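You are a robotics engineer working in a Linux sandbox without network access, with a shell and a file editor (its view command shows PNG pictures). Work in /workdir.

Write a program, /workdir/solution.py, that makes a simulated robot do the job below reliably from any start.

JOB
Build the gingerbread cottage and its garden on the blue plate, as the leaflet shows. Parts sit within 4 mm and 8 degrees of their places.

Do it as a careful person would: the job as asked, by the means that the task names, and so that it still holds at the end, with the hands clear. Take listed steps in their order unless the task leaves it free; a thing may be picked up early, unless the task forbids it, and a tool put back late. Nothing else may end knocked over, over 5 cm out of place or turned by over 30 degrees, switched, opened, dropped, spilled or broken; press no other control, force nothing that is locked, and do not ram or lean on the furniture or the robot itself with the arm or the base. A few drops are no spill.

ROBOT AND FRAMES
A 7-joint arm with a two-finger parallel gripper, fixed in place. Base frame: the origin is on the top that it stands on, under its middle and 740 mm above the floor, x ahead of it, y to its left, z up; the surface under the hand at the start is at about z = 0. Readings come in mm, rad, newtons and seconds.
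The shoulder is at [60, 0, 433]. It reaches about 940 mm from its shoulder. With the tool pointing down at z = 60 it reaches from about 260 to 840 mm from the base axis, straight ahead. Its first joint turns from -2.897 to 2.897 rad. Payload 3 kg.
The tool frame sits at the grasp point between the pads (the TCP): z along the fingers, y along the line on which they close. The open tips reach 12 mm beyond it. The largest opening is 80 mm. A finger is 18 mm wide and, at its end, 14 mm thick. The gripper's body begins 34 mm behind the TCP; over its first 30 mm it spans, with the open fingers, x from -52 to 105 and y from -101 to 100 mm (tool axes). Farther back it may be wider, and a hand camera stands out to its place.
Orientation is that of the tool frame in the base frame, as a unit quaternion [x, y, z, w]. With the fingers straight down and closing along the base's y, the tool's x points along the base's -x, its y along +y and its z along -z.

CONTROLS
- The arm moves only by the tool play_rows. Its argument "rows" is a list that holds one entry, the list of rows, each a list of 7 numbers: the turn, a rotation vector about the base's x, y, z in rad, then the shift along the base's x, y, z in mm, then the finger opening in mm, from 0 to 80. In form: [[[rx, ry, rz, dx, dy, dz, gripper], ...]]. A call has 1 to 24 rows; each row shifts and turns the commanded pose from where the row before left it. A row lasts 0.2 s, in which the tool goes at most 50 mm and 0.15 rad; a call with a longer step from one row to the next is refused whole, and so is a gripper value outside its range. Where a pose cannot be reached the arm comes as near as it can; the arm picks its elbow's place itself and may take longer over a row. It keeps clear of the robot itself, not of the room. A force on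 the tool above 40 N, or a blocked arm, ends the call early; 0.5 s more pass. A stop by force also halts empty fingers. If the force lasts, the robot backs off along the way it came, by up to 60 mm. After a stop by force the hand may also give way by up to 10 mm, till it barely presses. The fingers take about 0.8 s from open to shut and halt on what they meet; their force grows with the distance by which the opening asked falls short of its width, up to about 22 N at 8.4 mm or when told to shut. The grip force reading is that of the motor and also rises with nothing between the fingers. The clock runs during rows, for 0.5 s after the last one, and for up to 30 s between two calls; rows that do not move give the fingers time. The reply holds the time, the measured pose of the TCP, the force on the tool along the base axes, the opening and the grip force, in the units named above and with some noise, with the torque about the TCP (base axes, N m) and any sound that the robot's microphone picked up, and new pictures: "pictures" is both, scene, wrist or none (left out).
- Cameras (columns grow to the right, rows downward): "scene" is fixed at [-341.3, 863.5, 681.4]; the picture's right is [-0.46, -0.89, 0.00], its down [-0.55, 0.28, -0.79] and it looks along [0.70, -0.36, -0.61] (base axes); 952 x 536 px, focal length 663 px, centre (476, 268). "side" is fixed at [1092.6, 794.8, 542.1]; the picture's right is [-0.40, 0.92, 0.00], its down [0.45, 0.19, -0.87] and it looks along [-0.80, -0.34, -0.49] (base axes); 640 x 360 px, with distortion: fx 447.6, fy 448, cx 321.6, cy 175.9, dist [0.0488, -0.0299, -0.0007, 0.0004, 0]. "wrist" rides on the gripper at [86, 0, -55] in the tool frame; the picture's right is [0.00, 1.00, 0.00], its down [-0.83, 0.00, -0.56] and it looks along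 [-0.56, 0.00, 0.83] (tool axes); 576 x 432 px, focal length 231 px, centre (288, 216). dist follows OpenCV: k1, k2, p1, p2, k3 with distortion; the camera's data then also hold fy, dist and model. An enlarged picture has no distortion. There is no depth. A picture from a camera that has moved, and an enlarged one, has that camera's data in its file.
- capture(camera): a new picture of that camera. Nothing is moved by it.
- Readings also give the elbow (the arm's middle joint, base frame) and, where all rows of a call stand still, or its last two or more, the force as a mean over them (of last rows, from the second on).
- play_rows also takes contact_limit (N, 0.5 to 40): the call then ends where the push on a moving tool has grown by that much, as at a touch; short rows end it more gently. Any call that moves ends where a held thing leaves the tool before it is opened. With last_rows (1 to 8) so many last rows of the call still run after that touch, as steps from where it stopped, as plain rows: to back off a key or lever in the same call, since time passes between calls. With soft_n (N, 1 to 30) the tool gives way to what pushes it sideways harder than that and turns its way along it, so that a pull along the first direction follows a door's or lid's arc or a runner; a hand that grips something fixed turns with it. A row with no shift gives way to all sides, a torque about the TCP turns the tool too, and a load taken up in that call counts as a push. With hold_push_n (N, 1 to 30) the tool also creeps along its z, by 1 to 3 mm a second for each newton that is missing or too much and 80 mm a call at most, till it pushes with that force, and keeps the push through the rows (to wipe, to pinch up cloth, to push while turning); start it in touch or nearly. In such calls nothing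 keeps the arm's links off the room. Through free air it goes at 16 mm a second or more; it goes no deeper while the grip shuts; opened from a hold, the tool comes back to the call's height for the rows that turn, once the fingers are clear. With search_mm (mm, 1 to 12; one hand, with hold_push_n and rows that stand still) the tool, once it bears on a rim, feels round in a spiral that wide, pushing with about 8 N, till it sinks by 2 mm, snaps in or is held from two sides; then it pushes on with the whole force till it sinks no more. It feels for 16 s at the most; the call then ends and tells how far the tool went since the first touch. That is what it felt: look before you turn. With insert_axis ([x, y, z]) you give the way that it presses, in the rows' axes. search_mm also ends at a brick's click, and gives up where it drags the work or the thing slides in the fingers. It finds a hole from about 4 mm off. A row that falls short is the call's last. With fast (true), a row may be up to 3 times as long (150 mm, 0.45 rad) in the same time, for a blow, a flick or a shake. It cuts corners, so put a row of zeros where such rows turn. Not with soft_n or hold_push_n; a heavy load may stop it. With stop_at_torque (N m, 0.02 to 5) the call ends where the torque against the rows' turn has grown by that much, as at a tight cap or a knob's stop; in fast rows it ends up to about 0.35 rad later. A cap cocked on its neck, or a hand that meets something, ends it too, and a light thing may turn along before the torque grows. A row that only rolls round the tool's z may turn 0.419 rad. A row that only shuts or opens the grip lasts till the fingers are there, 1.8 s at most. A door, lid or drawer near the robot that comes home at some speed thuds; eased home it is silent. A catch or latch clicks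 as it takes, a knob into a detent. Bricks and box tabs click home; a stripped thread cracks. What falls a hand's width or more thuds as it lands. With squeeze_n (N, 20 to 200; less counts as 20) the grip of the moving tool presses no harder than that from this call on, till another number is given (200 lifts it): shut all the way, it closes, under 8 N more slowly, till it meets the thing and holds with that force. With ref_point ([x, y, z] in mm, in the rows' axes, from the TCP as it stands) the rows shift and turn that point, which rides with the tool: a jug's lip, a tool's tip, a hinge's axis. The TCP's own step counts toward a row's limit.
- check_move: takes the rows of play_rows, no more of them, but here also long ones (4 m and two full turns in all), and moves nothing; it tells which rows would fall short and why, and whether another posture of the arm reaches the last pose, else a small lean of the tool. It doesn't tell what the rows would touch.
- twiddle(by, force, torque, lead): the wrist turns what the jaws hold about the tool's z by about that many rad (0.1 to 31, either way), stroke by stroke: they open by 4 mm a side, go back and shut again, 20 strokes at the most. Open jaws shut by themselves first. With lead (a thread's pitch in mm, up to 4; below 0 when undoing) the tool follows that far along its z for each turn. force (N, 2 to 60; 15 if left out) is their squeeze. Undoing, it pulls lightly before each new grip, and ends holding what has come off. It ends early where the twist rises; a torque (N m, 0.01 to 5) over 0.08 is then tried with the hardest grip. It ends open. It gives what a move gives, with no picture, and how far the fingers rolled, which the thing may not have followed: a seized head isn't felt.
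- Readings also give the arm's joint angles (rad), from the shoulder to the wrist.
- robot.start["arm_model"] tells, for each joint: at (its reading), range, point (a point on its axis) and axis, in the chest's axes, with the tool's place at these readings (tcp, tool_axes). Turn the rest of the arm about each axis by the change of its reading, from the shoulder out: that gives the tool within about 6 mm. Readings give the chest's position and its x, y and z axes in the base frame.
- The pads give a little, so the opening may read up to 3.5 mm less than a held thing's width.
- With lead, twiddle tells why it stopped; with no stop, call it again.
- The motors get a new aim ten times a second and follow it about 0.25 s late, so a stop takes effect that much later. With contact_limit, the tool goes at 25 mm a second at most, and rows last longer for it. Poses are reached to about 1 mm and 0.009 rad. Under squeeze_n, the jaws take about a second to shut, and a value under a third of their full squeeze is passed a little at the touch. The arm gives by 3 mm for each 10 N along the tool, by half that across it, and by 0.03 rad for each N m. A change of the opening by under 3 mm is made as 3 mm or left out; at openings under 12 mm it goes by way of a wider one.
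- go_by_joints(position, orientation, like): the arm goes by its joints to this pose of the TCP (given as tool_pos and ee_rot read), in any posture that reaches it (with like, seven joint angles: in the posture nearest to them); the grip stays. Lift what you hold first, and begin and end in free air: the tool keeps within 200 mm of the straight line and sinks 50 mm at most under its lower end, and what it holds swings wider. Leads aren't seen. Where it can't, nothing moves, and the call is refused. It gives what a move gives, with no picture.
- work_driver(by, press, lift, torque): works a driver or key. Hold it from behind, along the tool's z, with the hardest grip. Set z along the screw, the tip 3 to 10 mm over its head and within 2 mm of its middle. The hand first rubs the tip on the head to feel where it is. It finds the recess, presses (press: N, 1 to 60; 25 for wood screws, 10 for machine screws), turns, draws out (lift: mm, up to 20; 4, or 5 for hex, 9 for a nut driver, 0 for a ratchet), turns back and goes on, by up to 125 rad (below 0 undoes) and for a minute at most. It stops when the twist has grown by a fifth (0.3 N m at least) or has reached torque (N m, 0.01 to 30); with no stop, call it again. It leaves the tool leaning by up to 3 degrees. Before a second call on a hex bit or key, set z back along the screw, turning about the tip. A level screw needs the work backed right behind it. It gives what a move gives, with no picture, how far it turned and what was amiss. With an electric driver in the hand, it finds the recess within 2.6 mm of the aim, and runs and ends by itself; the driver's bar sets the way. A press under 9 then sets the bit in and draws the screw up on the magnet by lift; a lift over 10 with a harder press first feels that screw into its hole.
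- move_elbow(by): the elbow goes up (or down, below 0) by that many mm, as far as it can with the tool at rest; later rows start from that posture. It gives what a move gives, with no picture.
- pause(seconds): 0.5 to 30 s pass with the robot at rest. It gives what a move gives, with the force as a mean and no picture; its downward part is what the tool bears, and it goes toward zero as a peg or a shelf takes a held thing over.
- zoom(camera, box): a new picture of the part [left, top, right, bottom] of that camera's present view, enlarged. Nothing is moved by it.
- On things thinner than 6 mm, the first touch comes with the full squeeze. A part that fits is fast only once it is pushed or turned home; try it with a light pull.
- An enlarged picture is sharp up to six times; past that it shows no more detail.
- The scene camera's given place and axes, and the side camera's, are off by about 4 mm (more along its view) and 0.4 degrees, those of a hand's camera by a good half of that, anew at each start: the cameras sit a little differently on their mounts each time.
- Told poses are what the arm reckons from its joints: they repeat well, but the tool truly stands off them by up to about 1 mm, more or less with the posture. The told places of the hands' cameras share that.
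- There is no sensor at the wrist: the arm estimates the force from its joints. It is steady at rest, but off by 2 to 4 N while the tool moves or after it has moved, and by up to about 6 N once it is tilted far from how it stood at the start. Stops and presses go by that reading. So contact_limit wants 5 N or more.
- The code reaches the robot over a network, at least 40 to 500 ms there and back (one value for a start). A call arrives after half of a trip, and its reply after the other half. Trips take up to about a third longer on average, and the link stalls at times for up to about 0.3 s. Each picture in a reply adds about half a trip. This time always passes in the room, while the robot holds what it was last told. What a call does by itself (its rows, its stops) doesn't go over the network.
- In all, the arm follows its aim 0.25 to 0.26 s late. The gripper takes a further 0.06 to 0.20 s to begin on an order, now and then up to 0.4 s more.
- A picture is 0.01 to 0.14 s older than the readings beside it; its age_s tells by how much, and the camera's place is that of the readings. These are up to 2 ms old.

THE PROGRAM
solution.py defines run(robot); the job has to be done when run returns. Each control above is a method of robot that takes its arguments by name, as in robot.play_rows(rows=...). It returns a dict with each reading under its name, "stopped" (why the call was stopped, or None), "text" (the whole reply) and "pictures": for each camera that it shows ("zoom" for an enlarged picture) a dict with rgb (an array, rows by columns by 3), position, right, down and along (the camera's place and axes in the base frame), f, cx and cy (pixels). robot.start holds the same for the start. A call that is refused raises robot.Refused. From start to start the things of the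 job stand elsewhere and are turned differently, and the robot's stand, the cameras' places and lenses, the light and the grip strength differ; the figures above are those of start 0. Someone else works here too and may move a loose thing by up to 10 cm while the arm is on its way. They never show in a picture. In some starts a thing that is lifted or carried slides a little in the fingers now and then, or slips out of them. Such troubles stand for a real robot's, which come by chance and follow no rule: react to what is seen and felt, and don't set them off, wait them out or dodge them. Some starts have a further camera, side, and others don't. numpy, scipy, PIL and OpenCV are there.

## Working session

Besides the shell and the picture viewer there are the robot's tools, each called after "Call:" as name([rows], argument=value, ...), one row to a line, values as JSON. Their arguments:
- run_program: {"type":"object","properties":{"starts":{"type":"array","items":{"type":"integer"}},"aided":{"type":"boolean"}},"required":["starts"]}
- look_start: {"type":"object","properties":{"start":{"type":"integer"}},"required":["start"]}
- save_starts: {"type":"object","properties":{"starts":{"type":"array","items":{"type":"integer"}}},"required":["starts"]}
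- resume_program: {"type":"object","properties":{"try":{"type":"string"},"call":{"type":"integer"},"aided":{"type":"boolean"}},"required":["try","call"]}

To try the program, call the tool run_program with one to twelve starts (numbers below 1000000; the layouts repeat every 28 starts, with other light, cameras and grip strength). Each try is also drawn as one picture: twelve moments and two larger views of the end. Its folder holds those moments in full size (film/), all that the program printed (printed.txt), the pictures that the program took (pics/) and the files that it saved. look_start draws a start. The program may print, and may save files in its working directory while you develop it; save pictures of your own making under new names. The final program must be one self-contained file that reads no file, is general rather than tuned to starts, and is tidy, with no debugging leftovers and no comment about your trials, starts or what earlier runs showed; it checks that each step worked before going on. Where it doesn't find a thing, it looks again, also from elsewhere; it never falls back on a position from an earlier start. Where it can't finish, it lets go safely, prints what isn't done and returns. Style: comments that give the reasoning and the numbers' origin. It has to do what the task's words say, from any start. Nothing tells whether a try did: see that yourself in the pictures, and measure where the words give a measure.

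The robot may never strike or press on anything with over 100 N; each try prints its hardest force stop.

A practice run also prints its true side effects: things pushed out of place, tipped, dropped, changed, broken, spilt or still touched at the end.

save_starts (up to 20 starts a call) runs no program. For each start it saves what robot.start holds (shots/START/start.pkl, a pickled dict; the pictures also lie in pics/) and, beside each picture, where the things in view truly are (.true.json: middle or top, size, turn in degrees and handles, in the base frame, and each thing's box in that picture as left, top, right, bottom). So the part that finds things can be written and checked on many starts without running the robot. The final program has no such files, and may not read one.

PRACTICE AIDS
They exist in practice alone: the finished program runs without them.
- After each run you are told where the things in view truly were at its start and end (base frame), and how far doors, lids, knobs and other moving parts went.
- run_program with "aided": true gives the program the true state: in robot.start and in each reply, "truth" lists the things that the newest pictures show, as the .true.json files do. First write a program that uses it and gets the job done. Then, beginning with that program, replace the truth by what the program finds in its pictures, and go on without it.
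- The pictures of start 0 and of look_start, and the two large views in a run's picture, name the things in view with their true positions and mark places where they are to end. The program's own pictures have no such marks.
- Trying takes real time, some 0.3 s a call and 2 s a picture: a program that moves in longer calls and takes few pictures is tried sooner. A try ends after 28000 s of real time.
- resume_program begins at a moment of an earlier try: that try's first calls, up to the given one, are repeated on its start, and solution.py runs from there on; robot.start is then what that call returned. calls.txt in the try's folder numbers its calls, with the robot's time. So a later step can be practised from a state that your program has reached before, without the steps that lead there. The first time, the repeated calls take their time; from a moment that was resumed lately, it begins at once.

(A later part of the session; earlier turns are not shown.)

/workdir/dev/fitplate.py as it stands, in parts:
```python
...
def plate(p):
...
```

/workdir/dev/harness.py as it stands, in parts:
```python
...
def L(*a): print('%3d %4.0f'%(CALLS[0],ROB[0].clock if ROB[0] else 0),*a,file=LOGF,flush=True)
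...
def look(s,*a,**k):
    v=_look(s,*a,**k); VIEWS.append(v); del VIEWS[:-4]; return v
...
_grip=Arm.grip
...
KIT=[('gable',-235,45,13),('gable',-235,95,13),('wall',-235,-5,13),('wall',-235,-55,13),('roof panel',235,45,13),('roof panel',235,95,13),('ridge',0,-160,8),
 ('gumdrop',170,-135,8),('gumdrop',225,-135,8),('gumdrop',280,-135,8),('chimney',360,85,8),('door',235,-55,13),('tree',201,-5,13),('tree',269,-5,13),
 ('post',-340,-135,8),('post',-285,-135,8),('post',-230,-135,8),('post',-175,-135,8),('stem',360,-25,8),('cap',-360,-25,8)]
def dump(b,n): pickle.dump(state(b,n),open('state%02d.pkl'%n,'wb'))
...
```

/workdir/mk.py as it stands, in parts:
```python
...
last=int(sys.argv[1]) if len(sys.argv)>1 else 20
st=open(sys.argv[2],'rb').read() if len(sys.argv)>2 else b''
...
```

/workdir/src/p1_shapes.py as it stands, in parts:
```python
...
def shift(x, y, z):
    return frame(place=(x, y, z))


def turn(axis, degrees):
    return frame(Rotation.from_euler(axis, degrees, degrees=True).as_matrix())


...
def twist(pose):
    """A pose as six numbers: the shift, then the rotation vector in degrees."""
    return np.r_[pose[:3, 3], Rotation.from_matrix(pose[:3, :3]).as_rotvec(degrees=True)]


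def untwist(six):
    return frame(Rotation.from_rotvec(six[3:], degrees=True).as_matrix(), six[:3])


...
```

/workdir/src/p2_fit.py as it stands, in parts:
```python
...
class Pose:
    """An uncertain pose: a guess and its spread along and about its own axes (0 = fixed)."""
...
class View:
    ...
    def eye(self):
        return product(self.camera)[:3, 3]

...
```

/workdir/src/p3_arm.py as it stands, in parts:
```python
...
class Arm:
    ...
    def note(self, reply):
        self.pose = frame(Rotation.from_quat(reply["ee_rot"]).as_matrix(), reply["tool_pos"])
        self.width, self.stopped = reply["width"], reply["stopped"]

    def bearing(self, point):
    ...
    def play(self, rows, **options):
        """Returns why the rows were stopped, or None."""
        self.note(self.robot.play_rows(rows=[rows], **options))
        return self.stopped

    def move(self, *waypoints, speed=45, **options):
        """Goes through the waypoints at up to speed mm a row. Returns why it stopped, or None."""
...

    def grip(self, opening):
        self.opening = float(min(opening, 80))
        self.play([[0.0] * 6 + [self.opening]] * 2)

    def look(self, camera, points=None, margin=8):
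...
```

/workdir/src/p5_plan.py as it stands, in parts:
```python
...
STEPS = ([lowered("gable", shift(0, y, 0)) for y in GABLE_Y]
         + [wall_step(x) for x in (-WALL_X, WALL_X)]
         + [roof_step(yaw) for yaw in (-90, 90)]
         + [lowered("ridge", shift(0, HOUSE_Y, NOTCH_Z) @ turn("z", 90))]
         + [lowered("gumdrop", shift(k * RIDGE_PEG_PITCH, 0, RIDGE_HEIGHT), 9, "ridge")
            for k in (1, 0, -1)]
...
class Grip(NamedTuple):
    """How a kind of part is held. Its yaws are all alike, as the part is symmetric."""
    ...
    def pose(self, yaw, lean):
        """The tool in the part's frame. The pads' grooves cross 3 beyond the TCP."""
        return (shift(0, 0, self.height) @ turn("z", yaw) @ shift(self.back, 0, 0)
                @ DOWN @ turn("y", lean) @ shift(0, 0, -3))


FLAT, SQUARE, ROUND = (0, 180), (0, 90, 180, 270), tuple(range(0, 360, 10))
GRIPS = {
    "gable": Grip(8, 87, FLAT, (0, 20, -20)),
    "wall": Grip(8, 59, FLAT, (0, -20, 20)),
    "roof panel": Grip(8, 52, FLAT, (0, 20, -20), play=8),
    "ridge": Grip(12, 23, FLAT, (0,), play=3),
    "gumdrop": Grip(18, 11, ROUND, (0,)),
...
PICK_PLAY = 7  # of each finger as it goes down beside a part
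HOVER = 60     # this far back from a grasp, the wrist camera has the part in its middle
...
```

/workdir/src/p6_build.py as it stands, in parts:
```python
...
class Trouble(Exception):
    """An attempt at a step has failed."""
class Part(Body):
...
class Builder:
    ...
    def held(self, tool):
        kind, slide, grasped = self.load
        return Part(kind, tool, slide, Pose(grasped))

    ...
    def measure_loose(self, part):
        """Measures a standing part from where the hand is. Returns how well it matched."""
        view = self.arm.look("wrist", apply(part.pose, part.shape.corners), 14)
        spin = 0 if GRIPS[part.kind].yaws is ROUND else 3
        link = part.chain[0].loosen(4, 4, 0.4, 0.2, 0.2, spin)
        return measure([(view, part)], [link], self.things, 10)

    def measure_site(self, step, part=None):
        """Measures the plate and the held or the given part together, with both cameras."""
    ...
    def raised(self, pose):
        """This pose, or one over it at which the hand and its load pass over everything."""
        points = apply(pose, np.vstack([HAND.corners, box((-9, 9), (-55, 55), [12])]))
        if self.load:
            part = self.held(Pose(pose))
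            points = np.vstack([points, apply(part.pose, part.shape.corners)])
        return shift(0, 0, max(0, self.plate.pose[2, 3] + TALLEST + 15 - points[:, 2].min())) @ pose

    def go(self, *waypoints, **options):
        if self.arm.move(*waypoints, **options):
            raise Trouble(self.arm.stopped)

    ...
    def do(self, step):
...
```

```bash
cd /workdir; cat src/p5_plan.py src/p6_build.py
```

```text
# ---------------------------------------------------------------------------------------------
# The leaflet's steps, and the choice of a grasp that suits both the pick and the place.

class Step(NamedTuple):
    """A part's seat on its base and its way there, which ends with the entry and the release."""
    kind: str
    seat: np.ndarray
    way: list
    base: str = "plate"


def lowered(kind, seat, depth=12, base="plate"):
    """A step that goes straight down, from 5 mm over a slot or peg of this depth."""
    return Step(kind, seat, [shift(0, 0, depth + 5) @ seat, seat], base)


def wall_step(x):
    # A wall has 0.7 mm to spare at each gable. Turned by 25 degrees it has 2.6, so it goes
    # turned past the gables' slopes, which are 79 high there, and is squared up between them.
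    step = lowered("wall", shift(x, HOUSE_Y, 0) @ turn("z", 90))
    way = [shift(0, 0, z) @ step.seat @ turn("z", yaw) for z, yaw in ((110, 25), (55, 25), (50, 0))]
    return Step("wall", step.seat, way + step.way)


def roof_step(yaw):
    # The hand would hit the house at the roof's full lean. So the panel is set into the eaves'
    # stops 15 degrees steeper, which puts its inner corner 8 sin 15 = 2.1 mm up the slope,
    # and the opening fingers lay it down.
    eave = shift(0, HOUSE_Y, 0) @ turn("z", yaw) @ shift(0, -EAVE[0], EAVE[1])
    slope = eave @ turn("x", -ROOF_LEAN)
    release = slope @ shift(0, 0, 2.1) @ turn("x", 15) @ shift(0, -4, 0)
    return Step("roof panel", slope @ shift(0, -4, 0), [shift(0, 0, 15) @ release, release])


def door_step():
    # The roof hangs over the door's slot, so the door comes in from the front.
    step = lowered("door", shift(*DOOR_AT, 0))
    return Step("door", step.seat, [shift(0, -13, 0) @ step.way[0]] + step.way)


STEPS = ([lowered("gable", shift(0, y, 0)) for y in GABLE_Y]
         + [wall_step(x) for x in (-WALL_X, WALL_X)]
         + [roof_step(yaw) for yaw in (-90, 90)]
         + [lowered("ridge", shift(0, HOUSE_Y, NOTCH_Z) @ turn("z", 90))]
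         + [lowered("gumdrop", shift(k * RIDGE_PEG_PITCH, 0, RIDGE_HEIGHT), 9, "ridge")
            for k in (1, 0, -1)]
         + [lowered("chimney", shift(*CHIMNEY_AT, 0)), door_step()]
         + [lowered("tree", shift(*at, 0)) for at in TREES_AT]
         + [lowered("post", shift(*at, 0)) for at in POSTS_AT]
         + [lowered("stem", shift(*PEG_AT, 0), 32), lowered("cap", shift(*PEG_AT, STEM_HEIGHT), 10)])


class Grip(NamedTuple):
    """How a kind of part is held. Its yaws are all alike, as the part is symmetric."""
    width: float
    height: float       # of the pads' middle over the part's foot
    yaws: tuple
    leans: tuple        # about the line on which the fingers close; positive raises the camera
    back: float = 0     # of the pads' middle behind the part's
    play: float = 4     # of each finger at the release

    def pose(self, yaw, lean):
        """The tool in the part's frame. The pads' grooves cross 3 beyond the TCP."""
        return (shift(0, 0, self.height) @ turn("z", yaw) @ shift(self.back, 0, 0)
                @ DOWN @ turn("y", lean) @ shift(0, 0, -3))


FLAT, SQUARE, ROUND = (0, 180), (0, 90, 180, 270), tuple(range(0, 360, 10))
GRIPS = {
    "gable": Grip(8, 87, FLAT, (0, 20, -20)),
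    "wall": Grip(8, 59, FLAT, (0, -20, 20)),
    "roof panel": Grip(8, 52, FLAT, (0, 20, -20), play=8),
    "ridge": Grip(12, 23, FLAT, (0,), play=3),
    "gumdrop": Grip(18, 11, ROUND, (0,)),
    "chimney": Grip(20, 103, SQUARE, (0, 20, -20), play=6),
    "door": Grip(30, 37, (90, 270), (46, 50, 55), back=3.5),
    "tree": Grip(8, 59, FLAT, (0, -20, 20)),
    "post": Grip(12, 33, ROUND, (-15, 45, -45)),
    "stem": Grip(20, 12.5, ROUND, (35, 45)),
    "cap": Grip(36, 12, ROUND, (0, -15, 35, 45)),
}
PICK_PLAY = 7  # of each finger as it goes down beside a part
HOVER = 60     # this far back from a grasp, the wrist camera has the part in its middle


def cloud(bodies):
    return np.vstack([apply(body.pose, np.vstack([body.shape.edge, body.shape.skin[::2]]))
                      for body in bodies])


def clearance(tool, opening, points, floor):
    """The least gap between the hand and the points or the floor, counted up to 8 mm."""
    local = apply(inv(tool), points)
    body = local[(local[:, 2] < -27) & (np.abs(local[:, :2]) < 116).all(1)]
    local[:, 1] = np.abs(local[:, 1]) - opening / 2
    finger = local[(np.abs(local - (0, 13, -12)) < (19, 21, 33)).all(1)]
    return min(HAND.distances(body).min(initial=8), FINGER.distances(finger).min(initial=8),
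               apply(tool, HAND.corners)[:, 2].min() - floor)


def awkwardness(arm, tools, opening, points, floor):
    """A cost for these tool poses: about 1 where a margin gets thin, infinite where it is gone."""
    stretch, roll = np.abs([arm.posture(tool) for tool in tools]).max(0)
    if stretch > FULL_STRETCH - 1 or roll > FULL_ROLL - 8:
        return np.inf
    gap = min(clearance(tool, opening, points, floor) for tool in tools)
    if gap < -1:  # the measurements' own error
        return np.inf
    return (((8 - gap) / 5) ** 4 + np.exp((stretch - FULL_STRETCH + 20) / 20)
            + np.exp((roll - FULL_ROLL + 25) / 12))


def choose_grasps(arm, part, way, things, floor):
    """Pairs of tool poses in the part's frame, for the pick and for the place, best first."""
    grip, points = GRIPS[part.kind], cloud(things)
    near_part = points[norm(points - part.pose[:3, 3], axis=1) < 250]
    near_seat = points[norm(points - way[-1][:3, 3], axis=1) < 250]
    choices = []
    for lean in grip.leans:
        picks, places = [], []
        for yaw in grip.yaws:
            grasp = grip.pose(yaw, lean)
            tools = [part.pose @ grasp @ shift(0, 0, -back) for back in (0, 25, HOVER)]
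            picks.append((awkwardness(arm, tools, grip.width + 2 * PICK_PLAY, near_part, floor),
                          arm.posture(tools[0])[1], grasp))
            tools = [pose @ grasp for pose in way[::-1]]
            places.append((awkwardness(arm, tools, grip.width + 2 * grip.play, near_seat, floor),
                           arm.posture(tools[0])[1], grasp))
        # All else being equal, an upright hand and a short turn are better.
        choices += [(a[0] + b[0] + abs(lean) / 40 + abs(a[1] - b[1]) / 300, a[2], b[2])
                    for a, b in itertools.product(picks, places) if a[0] + b[0] < np.inf]
    return [choice[1:] for choice in sorted(choices, key=lambda choice: choice[0])]


# ---------------------------------------------------------------------------------------------
# Building.

TALLEST = 134  # the gumdrops on the ridge, over the plate


class Trouble(Exception):
    """An attempt at a step has failed."""


class Part(Body):
    def __init__(self, kind, *chain):
        super().__init__(SHAPES[kind], *chain)
        self.kind = kind


def measure(sights, links, blockers, reach):
    """Adjusts the links; where that fits badly, hunts for the first one within reach too."""
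    match = adjust(sights, links, blockers=blockers)
    if match < 0.6:
        first = [link.value for link in links]
        for link in links:
            link.value = link.guess
        hunt([(view, body) for view, body in sights if links[0] in body.chain],
             links[0], reach, blockers)
        second = adjust(sights, links, blockers=blockers)
        if second > match:
            return second
        for link, value in zip(links, first):
            link.value = value
    return match


class Builder:
    def __init__(self, robot):
        self.arm = Arm(robot)
        self.plate = None
        self.loose, self.built = [], []
        self.load = None  # the held part: (kind, its slide in the fingers, its pose as grasped)

    @property
    def things(self):
        return [self.plate] + self.loose + self.built

    @property
    def floor(self):
        return self.plate.pose[2, 3] - PLATE_THICKNESS

    def base(self, step):
        return next((part for part in self.built if part.kind == step.base), self.plate)

    def held(self, tool):
        kind, slide, grasped = self.load
        return Part(kind, tool, slide, Pose(grasped))

    # -- Looking --------------------------------------------------------------------------------

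    def calibrate(self):
        """Fits the plate and both cameras to views from several sides and of the fingers."""
        arm, plate = self.arm, self.plate
        middle, corners = plate.pose[:3, 3], apply(plate.pose, PLATE.corners)
        views = []
        for yaw, height, slant, lean in [(-60, 230, 0.5, 0), (-60, 200, -0.1, 25), (30, 200, 0.1, 0),
                                         (120, 230, 0.9, -20), (170, 230, 0.2, 0)]:
            arm.move(viewpoint(middle, arm.bearing(middle) + yaw, height, slant, lean))
            views.append(arm.look("wrist", corners, 0))
        sights = [(view, plate) for view in views]
        links = [plate.chain[0].loosen(5, 5, 3, 0.1, 0.1, 2), arm.mount]
        links += [view.tool.loosen(0.3, 0.3, 0.3, 0.02, 0.02, 0.02) for view in views]
        adjust(sights, links, (5, 5, 4, 3, 2, 2))
        # The plate alone cannot tell how far along the tool the camera sits; the fingers can.
        fingers = []
        for opening, sides in ((80, [(40, 55), (-55, -40)]), (30, [(-30, 30)])):
            arm.grip(opening)
            for side in sides:
                view = arm.look("wrist", apply(arm.pose, box((-9, 9), side, (-8, 12))), 6)
                fingers += [(view, finger) for finger in view.fingers]
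        spread, arm.mount.spread = arm.mount.spread, np.array([1.0, 2, 3, 0, 0, 0])
        hunt(fingers, arm.mount, 5)
        adjust(fingers, [arm.mount], (1.5, 1, 1))
        arm.mount.spread = spread
        return adjust(sights + fingers, links, (3, 2, 1.5, 1, 1, 0.7))

    def measure_loose(self, part):
        """Measures a standing part from where the hand is. Returns how well it matched."""
        view = self.arm.look("wrist", apply(part.pose, part.shape.corners), 14)
        spin = 0 if GRIPS[part.kind].yaws is ROUND else 3
        link = part.chain[0].loosen(4, 4, 0.4, 0.2, 0.2, spin)
        return measure([(view, part)], [link], self.things, 10)

    def measure_site(self, step, part=None):
        """Measures the plate and the held or the given part together, with both cameras."""
        arm, base = self.arm, self.base(step)
        body = part or self.held(Pose(arm.pose))
        seat = base.pose @ step.seat
        points = np.vstack([apply(body.pose, body.shape.corners),
                            apply(seat, box((-30, 30), (-30, 30), [0]))])
        wrist, scene = arm.look("wrist", points, 25), arm.look("scene", points, 25)
        body = part or self.held(wrist.tool)
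        link = (part.chain[-1].loosen(1.5, 1.5, 1.5, 2, 2, 2) if part
                else self.load[1].loosen(2, 0.2, 2, 0.5, 3, 0.5))
        if GRIPS[step.kind].yaws is ROUND and part:
            link.spread[5] = 0
        links = [link, self.plate.chain[0].loosen(1, 1, 0.5, 0.05, 0.05, 0.3),
                 arm.scene.loosen(1, 1, 1, 0.02, 0.02, 0.02)]
        if base is not self.plate:
            links.append(base.chain[-1].loosen(0.5, 0.5, 0.3, 0.3, 0.2, 0.3))
        blockers = self.things + [body]
        fixed = [(view, thing) for view in (wrist, scene) for thing in {self.plate, base}]
        plate_match = measure(fixed, links[1:], blockers, 6)
        own = [(wrist, body), (scene, body)]
        match = measure(own, links[:1], blockers, 8)
        adjust(own + fixed, links, (1.2, 1, 1), blockers)
        return plate_match, match

    # -- Moving ---------------------------------------------------------------------------------

    def raised(self, pose):
        """This pose, or one over it at which the hand and its load pass over everything."""
        points = apply(pose, np.vstack([HAND.corners, box((-9, 9), (-55, 55), [12])]))
        if self.load:
            part = self.held(Pose(pose))
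            points = np.vstack([points, apply(part.pose, part.shape.corners)])
        return shift(0, 0, max(0, self.plate.pose[2, 3] + TALLEST + 15 - points[:, 2].min())) @ pose

    def go(self, *waypoints, **options):
        if self.arm.move(*waypoints, **options):
            raise Trouble(self.arm.stopped)

    def pick(self, part, grasp, regrasp):
        arm, grip = self.arm, GRIPS[part.kind]
        arm.opening = min(80, grip.width + 2 * PICK_PLAY)
        hover = part.pose @ grasp @ shift(0, 0, -HOVER)
        self.go(self.raised(arm.pose), self.raised(hover), hover)
        if self.measure_loose(part) < 0.4:
            raise Trouble("it is not where it was")
        self.go(part.pose @ grasp @ shift(0, 0, -30), speed=15)
        self.go(part.pose @ grasp, speed=5, contact_limit=10)
        before = arm.pose
        arm.grip(0)
        if not grip.width - 3.5 < arm.width < grip.width + 3:
            raise Trouble("the fingers did not close on it")
        # The pads centre and square the part; what is left is a slide in their plane.
        slide = twist(inv(before) @ part.pose @ grasp) * (1, 0, 1, 0, 1, 0)
        if grip.yaws is ROUND:
            slide[0] = 0
        self.loose.remove(part)
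        self.load = part.kind, Pose(untwist(slide)), inv(regrasp)
        self.go(shift(0, 0, 20) @ arm.pose, speed=10)

    def tool_for(self, pose):
        """The tool's pose that puts the held part at this pose."""
        return pose @ inv(self.held(Pose(np.eye(4))).pose)

    def place(self, step):
        arm, grip, base = self.arm, GRIPS[step.kind], self.base(step)
        self.go(self.raised(arm.pose), self.raised(self.tool_for(base.pose @ step.way[0])))
        self.measure_site(step)
        self.go(*[self.tool_for(base.pose @ pose) for pose in step.way[:-1]], speed=20)
        self.measure_site(step)
        entry, release = (self.tool_for(base.pose @ pose) for pose in step.way[-2:])
        if norm((entry - arm.pose)[:2, 3]) > 1.5:
            self.go(entry)
        touched = arm.move(shift(0, 0, -2) @ release, speed=2.5, contact_limit=7)
        short = arm.pose[2, 3] - release[2, 3]
        if short > 3.5:
            raise Trouble("it did not go in")
        if not touched and short > -1:  # unload the arm, or it would spring down at the release
            arm.play([[0, 0, 0, 0, 0, float(short + 1.5), 0]])
        arm.grip(grip.width + 2 * grip.play)
        self.load = None
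        part = Part(step.kind, *base.chain, Pose(step.seat))
        self.built.append(part)
        self.go(arm.pose @ shift(0, 0, -45), speed=12)
        self.measure_site(step, part)

    def do(self, step):
        arm = self.arm
        part = min((part for part in self.loose if part.kind == step.kind),
                   key=lambda part: norm((part.pose[:3, 3] - arm.shoulder)[:2]))
        way = [self.base(step).pose @ pose for pose in step.way]
        others = [thing for thing in self.things if thing is not part]
        self.pick(part, *choose_grasps(arm, part, way, others, self.floor)[0])
        self.place(step)
```

```bash
cd /workdir; cat dev/harness.py mk.py dev/exp_grip.py dev/mont.py dev/logs.py dev/tplan.py
```

```text
# ======================= development harness (not part of the final program) =================
import pickle,base64,time,traceback,os
np.set_printoptions(suppress=True,linewidth=220,precision=2)
LOGF=open('log.txt','w'); T0=time.time(); CALLS=[0]; ROB=[None]; REC=[]
def L(*a): print('%3d %4.0f'%(CALLS[0],ROB[0].clock if ROB[0] else 0),*a,file=LOGF,flush=True)
class Rob:
    def __init__(s,r): s.r=r; s.start=r.start; s.Refused=r.Refused; s.clock=r.start['clock']; s.last=r.start; s.truth=r.start.get('truth')
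    def __getattr__(s,n):
        def f(**k):
            CALLS[0]+=1; o=getattr(s.r,n)(**k)
            if 'clock' in o: s.clock=o['clock']; s.last=o
            if 'truth' in o: s.truth=o['truth']
            if n=='zoom': REC.append({k:v for k,v in o['pictures']['zoom'].items()})
            if o.get('stopped'): L('STOP',n,o['stopped'][:150].replace('the force on the tool changed by as much as was asked','touch').split('; the commanded')[0],o.get('wrist_force'))
            extra=[x for x in o['text'].split('\n') if x.split(':')[0] not in('clock','tool_pos','ee_rot','wrist_force','ft_torque','width','grasp_force','joint angles','elbow','chest position','chest axes',"joints allow a turn about the tool's z of")]
            extra=[x for x in extra if not x.startswith(('mean force','stopped'))]
            if extra and n=='play_rows': L('TEXT',extra)
            return o
        return f
def overlay(v,bodies,blockers):
    im=v.rgb[...,::-1].clip(0,255).astype(np.uint8).copy()
    for b in bodies:
        o=Outline(v,b,blockers)
        if len(o.chosen):
            for p in v.project(apply(b.pose,b.shape.edge[o.chosen]))[0]: cv2.circle(im,(int(p[0]),int(p[1])),1,(0,255,0),-1)
    return cv2.resize(im,(int(im.shape[1]*432/im.shape[0]),432),interpolation=cv2.INTER_AREA)
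VIEWS=[]
_look=Arm.look
def look(s,*a,**k):
    v=_look(s,*a,**k); VIEWS.append(v); del VIEWS[:-4]; return v
Arm.look=look
def save(tag,views,bodies,blockers): cv2.imwrite('v%03d_%s.jpg'%(CALLS[0],tag.replace(' ','')),np.hstack([overlay(v,bodies,blockers) for v in views]),[1,85])
def record(st,tag): pickle.dump(dict(st=st,tag=tag,truth=ROB[0].truth,pics=[dict(p,rgb=cv2.imencode('.jpg',p['rgb'],[1,97])[1]) for p in REC]),open('m%03d.pkl'%CALLS[0],'wb'))
_ml=Builder.measure_loose
def ml(s,part):
    st=state(s,s.loose.index(part)); del REC[:]
    r=_ml(s,part); record(st,'loose'); l=part.chain[0]; L(' loose',part.kind,'%.2f'%r,twist(inv(l.guess)@l.value),'±',l.doubt); save('loose_'+part.kind,VIEWS[-1:],[part],s.things); return r
Builder.measure_loose=ml
_ms=Builder.measure_site
def ms(s,step,part=None):
    st=state(s,[x is step for x in STEPS].index(True)); del REC[:]
    r=_ms(s,step,part); record(st,'built' if part else 'held'); pl=s.plate.chain[0]; b=part or s.held(VIEWS[-2].tool); l=b.chain[-1] if part else s.load[1]
    L(' built' if part else ' held ',np.array(r),'plate',twist(inv(pl.guess)@pl.value)[[0,1,2,5]],'part',twist(inv(step.seat)@l.value) if part else twist(l.value),'±',l.doubt)
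    save(('built_' if part else 'held_')+step.kind,VIEWS[-2:],[b,s.plate],s.things+[b]); return r
Builder.measure_site=ms
_grip=Arm.grip
def grip_(s,o):
    f=ROB[0].last['wrist_force']; p=s.pose; _grip(s,o); L(' grip',o,'->',s.width,ROB[0].last['grasp_force'],'force',f,ROB[0].last['wrist_force'],'moved',twist(inv(p)@s.pose)[:3])
Arm.grip=grip_
_move=Arm.move
def move_(s,*w,**k):
    r=_move(s,*w,**k); e=twist(inv(w[-1])@s.pose)
    if 'contact_limit' in k or norm(e[:3])>2: L(' move',k,'err',(s.pose-w[-1])[:3,3],e[3:],'w',s.width)
    return r
Arm.move=move_
KIT=[('gable',-235,45,13),('gable',-235,95,13),('wall',-235,-5,13),('wall',-235,-55,13),('roof panel',235,45,13),('roof panel',235,95,13),('ridge',0,-160,8),
 ('gumdrop',170,-135,8),('gumdrop',225,-135,8),('gumdrop',280,-135,8),('chimney',360,85,8),('door',235,-55,13),('tree',201,-5,13),('tree',269,-5,13),
 ('post',-340,-135,8),('post',-285,-135,8),('post',-230,-135,8),('post',-175,-135,8),('stem',360,-25,8),('cap',-360,-25,8)]
def dump(b,n): pickle.dump(state(b,n),open('state%02d.pkl'%n,'wb'))
def state(b,n):
    return dict(pose=b.arm.pose,width=b.arm.width,load=b.load and (b.load[0],b.load[1].value,b.load[2]),n=n,calls=CALLS[0],mount=b.arm.mount.value,scene=b.arm.scene.value,off=b.arm.told_offset,opening=b.arm.opening,lenses={k:dict(v,rgb=v['rgb'].shape) for k,v in b.arm.lenses.items()},shoulder=b.arm.shoulder,
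        plate=b.plate.pose,loose=[(p.kind,p.pose) for p in b.loose],built=[(p.kind,p.chain[-1].value) for p in b.built])
def run(robot):
    r=ROB[0]=Rob(robot)
    if STATE:
        st=pickle.loads(base64.b64decode(STATE)); CALLS[0]=st['calls']; first=st['n']
        r.start=dict(r.start,pictures={k:dict(v,rgb=np.zeros(v['rgb'],np.uint8)) for k,v in st['lenses'].items()},arm_model=dict(point=[0,st['shoulder']]))
        r.start['chest position']=np.zeros(3)
        if 'tool_pos' not in r.start: r.start.update(robot.pause(seconds=0.5),pictures=r.start['pictures']); r.start['chest position']=np.zeros(3); CALLS[0]+=1
        r.last=r.start
        b=Builder(r); b.arm.mount=Pose(st['mount']); b.arm.scene=Pose(st['scene']); b.arm.told_offset=st['off']; b.arm.opening=st['opening']
        b.plate=Body(PLATE,Pose(st['plate'])); b.loose=[Part(k,Pose(p)) for k,p in st['loose']]
        for s,(k,p) in zip(STEPS,st['built']): b.built.append(Part(k,*b.base(s).chain,Pose(p)))
    else:
        first=0; b=Builder(r); arm=b.arm
        pl=[t for t in robot.start['truth'] if t['name']=='cottage plate'][0]
        P=shift(*pl['centre'][:2],16)@turn('z',pl['yaw']); b.plate=Body(PLATE,Pose(P))
        v=arm.look('scene',apply(P,PLATE.corners),20)
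        up=arm.pose.copy(); up[2,3]=380
        arm.move(up,viewpoint(P[:3,3],arm.bearing(P[:3,3])-60,400,0.3))
        q=b.calibrate(); L('cal',q,twist(inv(P)@b.plate.pose),twist(inv(MOUNT)@arm.mount.value))
        hunt([(v,b.plate)],arm.scene,20); L('scene',adjust([(v,b.plate)],[arm.scene],(5,4,3,2,2,1.5,1,1)))
        b.loose=[Part(k,Pose(b.plate.pose@shift(x,y,z-16))) for k,x,y,z in KIT]
    try:
        for n in range(first,LAST):
            dump(b,n); L('STEP',n,STEPS[n].kind,'real %.0f'%(time.time()-T0)); b.do(STEPS[n])
    except Trouble as e:
        L('TROUBLE',e); print('trouble',n,e)
        for c in('wrist','scene'): b.arm.look(c,apply(b.arm.pose,box((-50,50),(-50,50),(-20,80))))
        save('trouble',VIEWS[-2:],[],[])
import sys,glob,base64,pickle
# mk.py [last] [state file]
last=int(sys.argv[1]) if len(sys.argv)>1 else 20
st=open(sys.argv[2],'rb').read() if len(sys.argv)>2 else b''
s=''.join(open(f).read() for f in sorted(glob.glob('/workdir/src/p[1-9]*.py')))+open('/workdir/dev/harness.py').read()
open('/workdir/solution.py','w').write(s+'LAST=%d\nSTATE=%r\n'%(last,base64.b64encode(st).decode()))
if st: print('call',pickle.loads(st)['calls'])

def exp(b):
    arm=b.arm; rnd=np.random.default_rng(1)
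    def G(*os,mv=0,**k):
        t=ROB[0].clock
        arm.opening=os[-1]; arm.play([[0]*5+[mv*(-1)**i,float(o)] for i,o in enumerate(os)],**k); r=ROB[0].last; return '%.1f/%.1f'%(r['width'],r['grasp_force'])+('C' if 'crash' in r['text'] else '')+('S' if r['stopped'] else '')
    out=[]
    for p in (13.2,13.4,13.6,13.8,14,13.3,13.5,13.7):
        G(18+rnd.uniform(0,9)); G(p); q=arm.width; G(q-2.1); out.append('%.1f(%.1f):%.1f'%(q,p,q-arm.width))
    L('G air',*sorted(out))
    for kind in('roof panel',):
        part=min([p for p in b.loose if p.kind==kind],key=lambda p:norm(p.pose[:2,3]-arm.shoulder[:2])); g=GRIPS[kind]
        c=choose_grasps(arm,part,[shift(0,0,100)@part.pose],[t for t in b.things if t is not part],b.floor)
        grasp=c[0][0]; arm.opening=g.width+14; hover=part.pose@grasp@shift(0,0,-HOVER)
        b.go(b.raised(arm.pose),b.raised(hover),hover); b.measure_loose(part)
        b.go(part.pose@grasp@shift(0,0,-25),speed=15); b.measure_loose(part); b.go(part.pose@grasp,speed=5,contact_limit=10)
        for x in(8.2,7.9,7.6):
            out=[]
            for i in range(9): G(12+rnd.uniform(0,6)); out.append(G(x,x))
            L('G direct',x,*out); out=[]
            for i in range(7): G(14+rnd.uniform(0,2)); G(x+2.3); out.append('%.1f>'%arm.width+G(x,x))
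            L('G wider ',x,*out)
        G(22)
Builder.do=lambda b,s:exp(b)
LAST=1
import sys,cv2,glob,numpy as np
# mont.py dir pattern... -> dev/a.jpg
d=sys.argv[1]; fs=[f for p in sys.argv[2:] for f in sorted(glob.glob(f'{d}/{p}*.jpg'))]
ims=[cv2.imread(f) for f in fs]; W=max(1344,max(i.shape[1] for i in ims)); rows=[]; cur=[]
for f,i in zip(fs,ims):
    cv2.putText(i,f.split('/')[-1],(4,14),0,0.5,(0,255,255),1)
    if sum(c.shape[1] for c in cur)+i.shape[1]>W: rows.append(cur); cur=[]
    cur.append(i)
rows.append(cur)
out=np.vstack([np.pad(np.hstack(r),((0,0),(0,W-sum(c.shape[1] for c in r)),(0,0))) for r in rows])
cv2.imwrite('/workdir/dev/a.jpg',out,[1,88])
import sys,pickle,glob,os
src=''.join(open(f).read() for f in sorted(glob.glob('/workdir/src/p[1-9]*.py')))
exec(src,globals())
from layout import true_plate,kit_poses,KIT
def mkview(l,mount,scene,spread=(0,)*6):
    tool=Pose(l['tool'],spread)
    v=View(dict(rgb=l['rgb'],f=l['f'],cx=l['c'][0],cy=l['c'][1]),[tool,mount] if l['cam']=='wrist' else [scene],tool,l['width']); v.rgb=l['rgb'].astype(np.float32); v.tag=l['tag']
    return v
def draw(v,bodies,blockers=(),k=1):
    im=cv2.resize(v.rgb[...,::-1].clip(0,255).astype(np.uint8),None,fx=k,fy=k,interpolation=cv2.INTER_LINEAR)
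    for b in bodies:
        o=Outline(v,b,blockers)
        if len(o.chosen):
            for p in v.project(apply(b.pose,b.shape.edge[o.chosen]))[0]*k: im[int(p[1]),int(p[0])]=(0,255,0)
    return im
np.set_printoptions(suppress=True,linewidth=200,precision=2)
from logs import *
from layout import start_truth
import time
class R: pass
class Part(Body):
    def __init__(s,k,*c): super().__init__(SHAPES[k],*c); s.kind=k
for s in map(int,sys.argv[1:]):
    r=R(); r.start=pickle.load(open(f'../shots/{s}/start.pkl','rb')); arm=Arm(r); P=start_truth(s)
    loose=[Part(k,Pose(p)) for k,p in kit_poses(P)]; built=[Body(PLATE,Pose(P))]
    print('start',s)
    for st in STEPS:
        part=min([p for p in loose if p.kind==st.kind],key=lambda p:norm(p.pose[:2,3]-arm.shoulder[:2])); t=time.time()
        things=[b for b in loose+built if b is not part]
        B=P if st.base=='plate' else P@STEPS[6].seat; way=[B@w for w in st.way]; c=choose_grasps(arm,part,way,things,8)
        if not c: print(st.kind,'NONE')
        else:
            a,b=c[0]; g=GRIPS[st.kind]; pts=cloud(things)
            print('%-10s lean %4.0f pick yaw %4.0f %s gap %.1f | place yaw %4.0f %s gap %.1f  n=%d %.1fs'%(st.kind,yaw_and_lean(a)[1][1],yaw_and_lean(a)[0],np.round(arm.posture(part.pose@a)),clearance(part.pose@a,g.width+14,pts,8),yaw_and_lean(b)[0],np.round(arm.posture(way[-1]@b)),min(clearance(w@b,g.width+2*g.play,pts,8) for w in way),len(c),time.time()-t))
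        loose.remove(part); built.append(Part(st.kind,Pose(B@st.seat)))
```

View /workdir/start0/pics/000_scene.png

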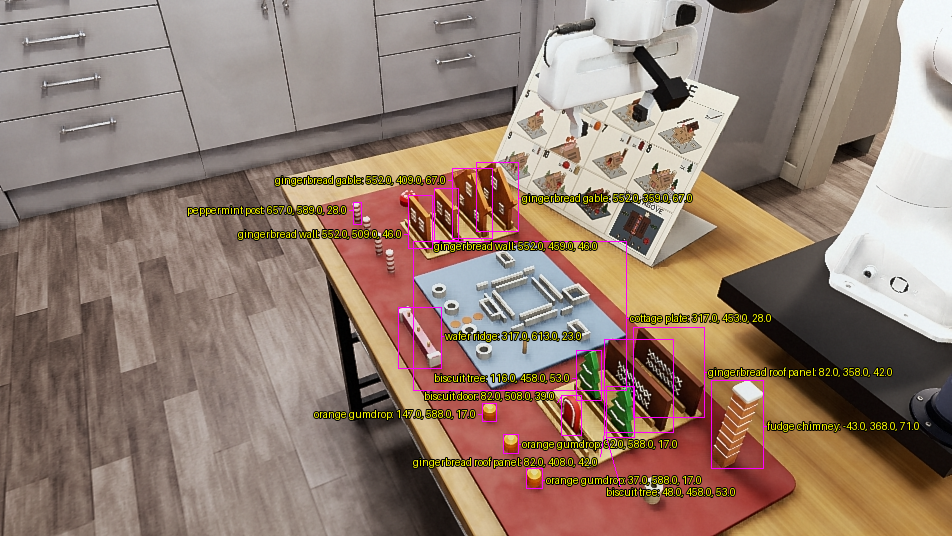

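```bash
cd /workdir; python3 - <<'E'
import re
p='src/p3_arm.py'; s=open(p).read()
s=s.replace('''        self.width, self.stopped = reply["width"], reply["stopped"]
''','''        self.width, self.force, self.stopped = reply["width"], reply["grasp_force"], reply["stopped"]
''')
s=s.replace('''    def grip(self, opening):
        self.opening = float(min(opening, 80))
        self.play([[0.0] * 6 + [self.opening]] * 2)
''','''    def grip(self, opening, squeeze=200):
        self.opening = float(min(opening, 80))
        self.play([[0.0] * 6 + [self.opening]] * 2, squeeze_n=squeeze)

    def pinch(self, width):
        """Closes on a fragile thing with 1 to 4 N, well under the 7 N that dent soft food.

        The force is about 2.6 N for each mm that the jaws aim under the width, but they land
        only to about 0.6 mm. A change of just under 3 mm is made as exactly 3 mm, though. So
        they first land beside the thing, and take that step if it ends 0.4 to 1.4 mm inside it.
        That step is not to be had under 12 mm, where they simply try till the force is right.
        """
        for attempt in range(40):
            aim = width - 0.3 * (attempt // 12)
            self.grip(aim + 6)
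            if aim > 11:
                self.grip(aim + 2.2)
                if self.width < aim + 1.6:
                    continue
                self.grip(max(self.width - 2.1, aim - 0.4))
            else:
                self.grip(width - 0.4)
            if self.force >= (1.5 if attempt < 20 else 1.0):
                return
''')
open(p,'w').write(s)
p='src/p5_plan.py'; s=open(p).read()
s=s.replace('''    play: float = 4     # of each finger at the release
''','''    play: float = 4     # of each finger at the release
    firm: bool = False  # whether it bears a grip of 20 N
''')
a=s.index('GRIPS = {'); b=s.index('PICK_PLAY =')
s=s[:a]+'''GRIPS = {
    "gable": Grip(8, 87, FLAT, (0, 20, -20), firm=True),
    "wall": Grip(8, 59, FLAT, (0, -20, 20), firm=True),
    "roof panel": Grip(8, 52, FLAT, (0, 20, -20), play=8, firm=True),
    "ridge": Grip(12, 23, FLAT, (0,), play=3),
    "gumdrop": Grip(17.1, 11, ROUND, (0,)),
    "chimney": Grip(19.45, 103, SQUARE, (0, 20, -20), play=6),
    "door": Grip(30, 37, (90, 270), (46, 50, 55), back=3.5),
    "tree": Grip(8, 59, FLAT, (0, -20, 20)),
    "post": Grip(12, 33, ROUND, (-15, 45, -45), firm=True),
    "stem": Grip(19.45, 12.5, ROUND, (35, 45)),
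    "cap": Grip(35.1, 12, ROUND, (0, -15, 35, 45)),
}
'''+s[b:]
open(p,'w').write(s)
p='src/p6_build.py'; s=open(p).read()
a=s.index('    def go(self'); b=s.index('    def do(self')
s=s[:a]+'''    def go(self, *waypoints, **options):
        arm = self.arm
        for waypoint in waypoints:
            for attempt in range(4):
                stopped = arm.move(waypoint, **options)
                # A light grip can be taken for a lost one, so that is checked by its force.
                if not (stopped and "left the tool" in stopped and arm.force > 0.5):
                    break
            if stopped:
                raise Trouble(stopped)
            if norm(twist(inv(waypoint) @ arm.pose)) > 4:
                raise Trouble("the arm did not reach its pose")

    def pick(self, part, grasp, regrasp):
        arm, grip = self.arm, GRIPS[part.kind]
        arm.opening = min(80, grip.width + 2 * PICK_PLAY)
        hover = part.pose @ grasp @ shift(0, 0, -HOVER)
        self.go(self.raised(arm.pose), self.raised(hover), hover)
        for back, options in ((25, dict(speed=15)), (0, dict(speed=5, contact_limit=10)), (None, {})):
            if self.measure_loose(part) < 0.55:
                raise Trouble("it is not where it was")
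            if back is not None:
                self.go(part.pose @ grasp @ shift(0, 0, -back), **options)
        before = arm.pose
        if grip.firm:
            arm.grip(0, squeeze=20)
        else:
            arm.pinch(grip.width)
        if arm.force < 1 or not grip.width - 3.5 < arm.width < grip.width + 3:
            raise Trouble("the fingers did not close on it")
        # The pads centre and square the part; what is left is a slide in their plane.
        slide = twist(inv(before) @ part.pose @ grasp) * (1, 0, 1, 0, 1, 0)
        if grip.yaws is ROUND:
            slide[0] = 0
        self.loose.remove(part)
        self.load = part.kind, Pose(untwist(slide)), inv(regrasp)
        self.go(shift(0, 0, 20) @ arm.pose, speed=10)

    def tool_for(self, pose):
        """The tool's pose that puts the held part at this pose."""
        return pose @ inv(self.held(Pose(np.eye(4))).pose)

    def place(self, step):
        arm, grip, base = self.arm, GRIPS[step.kind], self.base(step)
        self.go(self.raised(arm.pose), self.raised(self.tool_for(base.pose @ step.way[0])))
        self.measure_site(step)
        self.go(*[self.tool_for(base.pose @ pose) for pose in step.way[:-1]], speed=20)
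        self.measure_site(step)
        entry, release = (self.tool_for(base.pose @ pose) for pose in step.way[-2:])
        if norm((entry - arm.pose)[:2, 3]) > 1.5:
            self.go(entry)
        touched = arm.move(shift(0, 0, -2 if grip.firm else 0) @ release, speed=2.5, contact_limit=7)
        short = arm.pose[2, 3] - release[2, 3]
        if short > 3.5:
            raise Trouble("it did not go in")
        if grip.firm and not touched and short > -1:  # unload the arm, or it would spring down
            arm.play([[0, 0, 0, 0, 0, float(short + 1.5), arm.opening]])
        if not grip.firm:
            self.measure_site(step)
        arm.grip(grip.width + 2 * grip.play)
        self.load = None
        part = Part(step.kind, *base.chain, Pose(step.seat))
        self.built.append(part)
        self.go(arm.pose @ shift(0, 0, -45), speed=12)
        self.measure_site(step, part)

'''+s[b:]
open(p,'w').write(s)
p='dev/harness.py'; s=open(p).read()
s=s.replace('''def grip_(s,o):
    f=ROB[0].last['wrist_force']; p=s.pose; _grip(s,o); L(' grip',o,'->',s.width,ROB[0].last['grasp_force'],'force',f,ROB[0].last['wrist_force'],'moved',twist(inv(p)@s.pose)[:3])
Arm.grip=grip_''','''PIN=[]
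def grip_(s,o,**k):
    f=ROB[0].last['wrist_force']; p=s.pose; _grip(s,o,**k)
    if PIN: PIN.append('%.1f/%.1f'%(s.width,s.force) if s.force>0.3 else '%.1f'%s.width)
    else: L(' grip',o,'->',s.width,ROB[0].last['grasp_force'],'force',f,ROB[0].last['wrist_force'],'moved',twist(inv(p)@s.pose)[:3])
Arm.grip=grip_
_pinch=Arm.pinch
def pinch_(s,w):
    PIN.append(' pinch'); _pinch(s,w); L(PIN[0],len(PIN)-1,*PIN[1:][-7:]); del PIN[:]
Arm.pinch=pinch_''')
s=s.replace("""'w',s.width)""","""'w',s.width,s.force)""")
s=s.replace("""        for s,(k,p) in zip(STEPS,st['built'])""","""        if st['calls']==123: b.loose=[p for p in b.loose if p.kind!='post']+[Part(k,Pose(b.plate.pose@shift(x,y,z-16))) for k,x,y,z in KIT if k=='post']
        for s,(k,p) in zip(STEPS,st['built'])""")
s=s.replace("""            dump(b,n); L('STEP',n,STEPS[n].kind,'real %.0f'%(time.time()-T0)); b.do(STEPS[n])
""","""            dump(b,n); L('STEP',n,STEPS[n].kind,'real %.0f'%(time.time()-T0))
            try: b.do(STEPS[n])
            except Trouble as e:
                if 'not where' not in str(e) or STEPS[n].kind!='ridge': raise
                b.go(b.raised(b.arm.pose)); v=b.arm.look('scene'); t=[t for t in r.truth if 'ridge' in t['name']][0]; L('moved',t)
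                part=[p for p in b.loose if p.kind=='ridge'][0]; part.chain[0].value=shift(*t['centre'][:2],part.pose[2,3])@turn('z',t['yaw']); b.do(STEPS[n])
""")
open(p,'w').write(s)
E
python3 mk.py 20 runs/011_start0/state06.pkl
```

```text
call 123
```

Call:
resume_program(try="runs/011_start0", call=123, aided=true)

```text
start 0: the program ran to its end; ended at 259 s after 84 calls; force stops 0; side effects: none; picture: runs/027_start0/film.png
truly, at the start (base frame, mm): cottage plate middle [317.0, 453.0, 28.0], turned -180.0 degrees; gingerbread gable middle [552.0, 409.0, 67.0], turned -180.0 degrees; gingerbread gable middle [552.0, 359.0, 67.0], turned -180.0 degrees; gingerbread wall middle [552.0, 509.0, 46.0], turned -180.0 degrees; gingerbread wall middle [552.0, 459.0, 46.0], turned -180.0 degrees; gingerbread roof panel middle [82.0, 408.0, 42.0], turned -180.0 degrees; gingerbread roof panel middle [82.0, 358.0, 42.0], turned -180.0 degrees; wafer ridge middle [317.0, 613.0, 23.0], turned -90.0 degrees; orange gumdrop middle [147.0, 588.0, 17.0], turned -180.0 degrees; orange gumdrop middle [92.0, 588.0, 17.0], turned -180.0 degrees; orange gumdrop middle [37.0, 588.0, 17.0], turned -180.0 degrees; biscuit door middle [82.0, 508.0, 39.0], turned -180.0 degrees; biscuit tree middle [116.0, 458.0, 53.0], turned -180.0 degrees; biscuit tree middle [48.0, 458.0, 53.0], turned -180.0 degrees; fudge chimney middle [-43.0, 368.0, 71.0], turned -180.0 degrees; peppermint post middle [657.0, 589.0, 28.0], turned -180.0 degrees
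truly, at the end (base frame, mm): cottage plate middle [317.0, 453.0, 28.0], turned -180.0 degrees; gingerbread gable middle [317.0, 482.0, 70.0], turned -180.0 degrees; gingerbread gable middle [317.0, 394.0, 70.0], turned -180.0 degrees; gingerbread wall middle [361.0, 437.0, 49.0], turned -91.0 degrees; gingerbread roof panel middle [276.0, 437.0, 103.0], turned 90.0 degrees; gingerbread roof panel middle [358.0, 439.0, 103.0], turned 90.0 degrees; wafer ridge middle [317.0, 438.0, 127.0], turned -180.0 degrees; orange gumdrop middle [147.0, 588.0, 17.0], turned -180.0 degrees; orange gumdrop middle [10.0, 594.0, 17.0], turned 179.0 degrees; orange gumdrop middle [316.0, 402.0, 141.0], turned 129.0 degrees; biscuit door middle [82.0, 508.0, 39.0], turned -180.0 degrees; biscuit tree middle [116.0, 458.0, 53.0], turned -180.0 degrees; biscuit tree middle [48.0, 458.0, 53.0], turned -180.0 degrees; fudge chimney middle [-43.0, 368.0, 71.0], turned -180.0 degrees; peppermint post middle [657.0, 589.0, 28.0], turned -180.0 degrees; peppermint post middle [602.0, 589.0, 28.0], turned -180.0 degrees
trouble 8 it is not where it was
```

```bash
cd /workdir; cat runs/027_start0/log.txt | cut -c1-230; python3 dev/mont.py runs/027_start0 'v*built*' 'v*trouble'
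```

```text
123  171 STEP 6 ridge real 0
127  178  loose ridge 0.96 [ 0.27  0.13 -0.11  0.    0.04  0.05] ± [0.18 0.08 0.27 0.19 0.17 0.08]
129  180  loose ridge 0.96 [ 0.12 -0.21 -0.04  0.01  0.02  0.02] ± [0.2  0.08 0.24 0.19 0.17 0.08]
130  182  move {'speed': 5, 'contact_limit': 10} err [ 0.02 -0.09 -0.34] [ 0.02 -0.18 -0.27] w 26.9 0.1
131  182  loose ridge 0.95 [ 0.29  0.25 -0.31 -0.    0.03  0.02] ± [0.23 0.08 0.21 0.19 0.16 0.08]
134  185  pinch 3 17.9 14.0 12.1/1.8
139  192  held  [0.89 0.84] plate [-0.78  0.31  0.33  0.01] part [ 0.47 -0.13 -1.55  0.17  1.21  0.01] ± [0.17 0.08 0.21 0.38 0.2  0.1 ]
142  194  held  [0.8  0.87] plate [ 0.1  -0.   -0.14 -0.03] part [ 0.3  -0.12 -1.58  0.15  1.41  0.04] ± [0.17 0.08 0.21 0.38 0.2  0.1 ]
143  196  move {'speed': 2.5, 'contact_limit': 7} err [1.02 0.78 0.69] [0.02 0.14 0.16] w 12.1 1.6
145  196  held  [0.84 0.91] plate [-0.28 -0.19 -0.05 -0.01] part [ 0.44 -0.04 -0.84 -0.21  1.48  0.12] ± [0.19 0.07 0.17 0.38 0.2  0.1 ]
146  198  grip 18 -> 17.9 0.2 force [-1.6, 0.0, 1.2] [0.1, -0.3, 0.8] moved [-0.14 -0.22  0.62]
149  200  built [0.84 0.91] plate [ 0.42  0.31 -0.08 -0.  ] part [-0.5  -0.18  0.1   1.2  -0.04  0.02] ± [0.17 0.22 0.17 0.47 0.15 0.11]
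149  200 STEP 7 gumdrop real 31
153  205  loose gumdrop 1.00 [-0.6   0.26  0.22  0.01  0.01 -0.  ] ± [0.25 0.21 0.37 0.2  0.2  0.  ]
155  207  loose gumdrop 1.00 [ 0.24 -0.06  0.32 -0.    0.01 -0.  ] ± [0.3  0.25 0.35 0.2  0.2  0.  ]
156  209  move {'speed': 5, 'contact_limit': 10} err [ 0.24  0.11 -0.32] [0.04 0.08 0.25] w 30.8 0.2
157  209  loose gumdrop 1.00 [-0.55  0.16  0.14 -0.    0.    0.  ] ± [0.35 0.3  0.3  0.2  0.2  0.  ]
184  239  pinch 27 23.0 18.7 23.0 18.7 23.0 18.7 17.2/2.5
189  244  held  [0.87 0.95] plate [-0.33 -0.09  0.01  0.01] part [ 0.64 -0.06 -0.32  0.06 -0.12  0.  ] ± [0.39 0.12 0.22 0.47 1.92 0.5 ]
192  246  held  [0.88 0.96] plate [-0.02  0.02  0.07 -0.02] part [ 0.46 -0.02 -0.44  0.06  0.74  0.01] ± [0.35 0.13 0.21 0.48 1.83 0.5 ]
193  248  move {'speed': 2.5, 'contact_limit': 7} err [0.17 0.84 0.61] [ 0.12  0.66 -0.13] w 17.2 2.7
195  248  held  [0.9  0.98] plate [0.15 0.04 0.02 0.01] part [ 0.57 -0.04 -0.67  0.09  0.72  0.01] ± [0.33 0.12 0.2  0.48 1.81 0.5 ]
196  249  grip 25.1 -> 25.0 0.0 force [0.3, 0.5, 0.9] [0.3, 0.5, 1.3] moved [-0.55 -0.47  0.16]
199  251  built [0.9  0.89] plate [ 0.11  0.2  -0.06 -0.02] part [-0.19 -0.33  0.81  0.08  0.12  0.  ] ± [0.24 0.21 0.19 1.22 1.37 0.  ]
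199  251 STEP 8 gumdrop real 76
203  257  loose gumdrop 1.00 [-0.43 -0.07  0.23  0.01  0.01 -0.  ] ± [0.18 0.27 0.37 0.2  0.2  0.  ]
205  259  loose gumdrop 0.00 [ 0.  0.  0. -0.  0.  0.] ± [4.  4.  0.4 0.2 0.2 0. ]
205  259 TROUBLE it is not where it was
```

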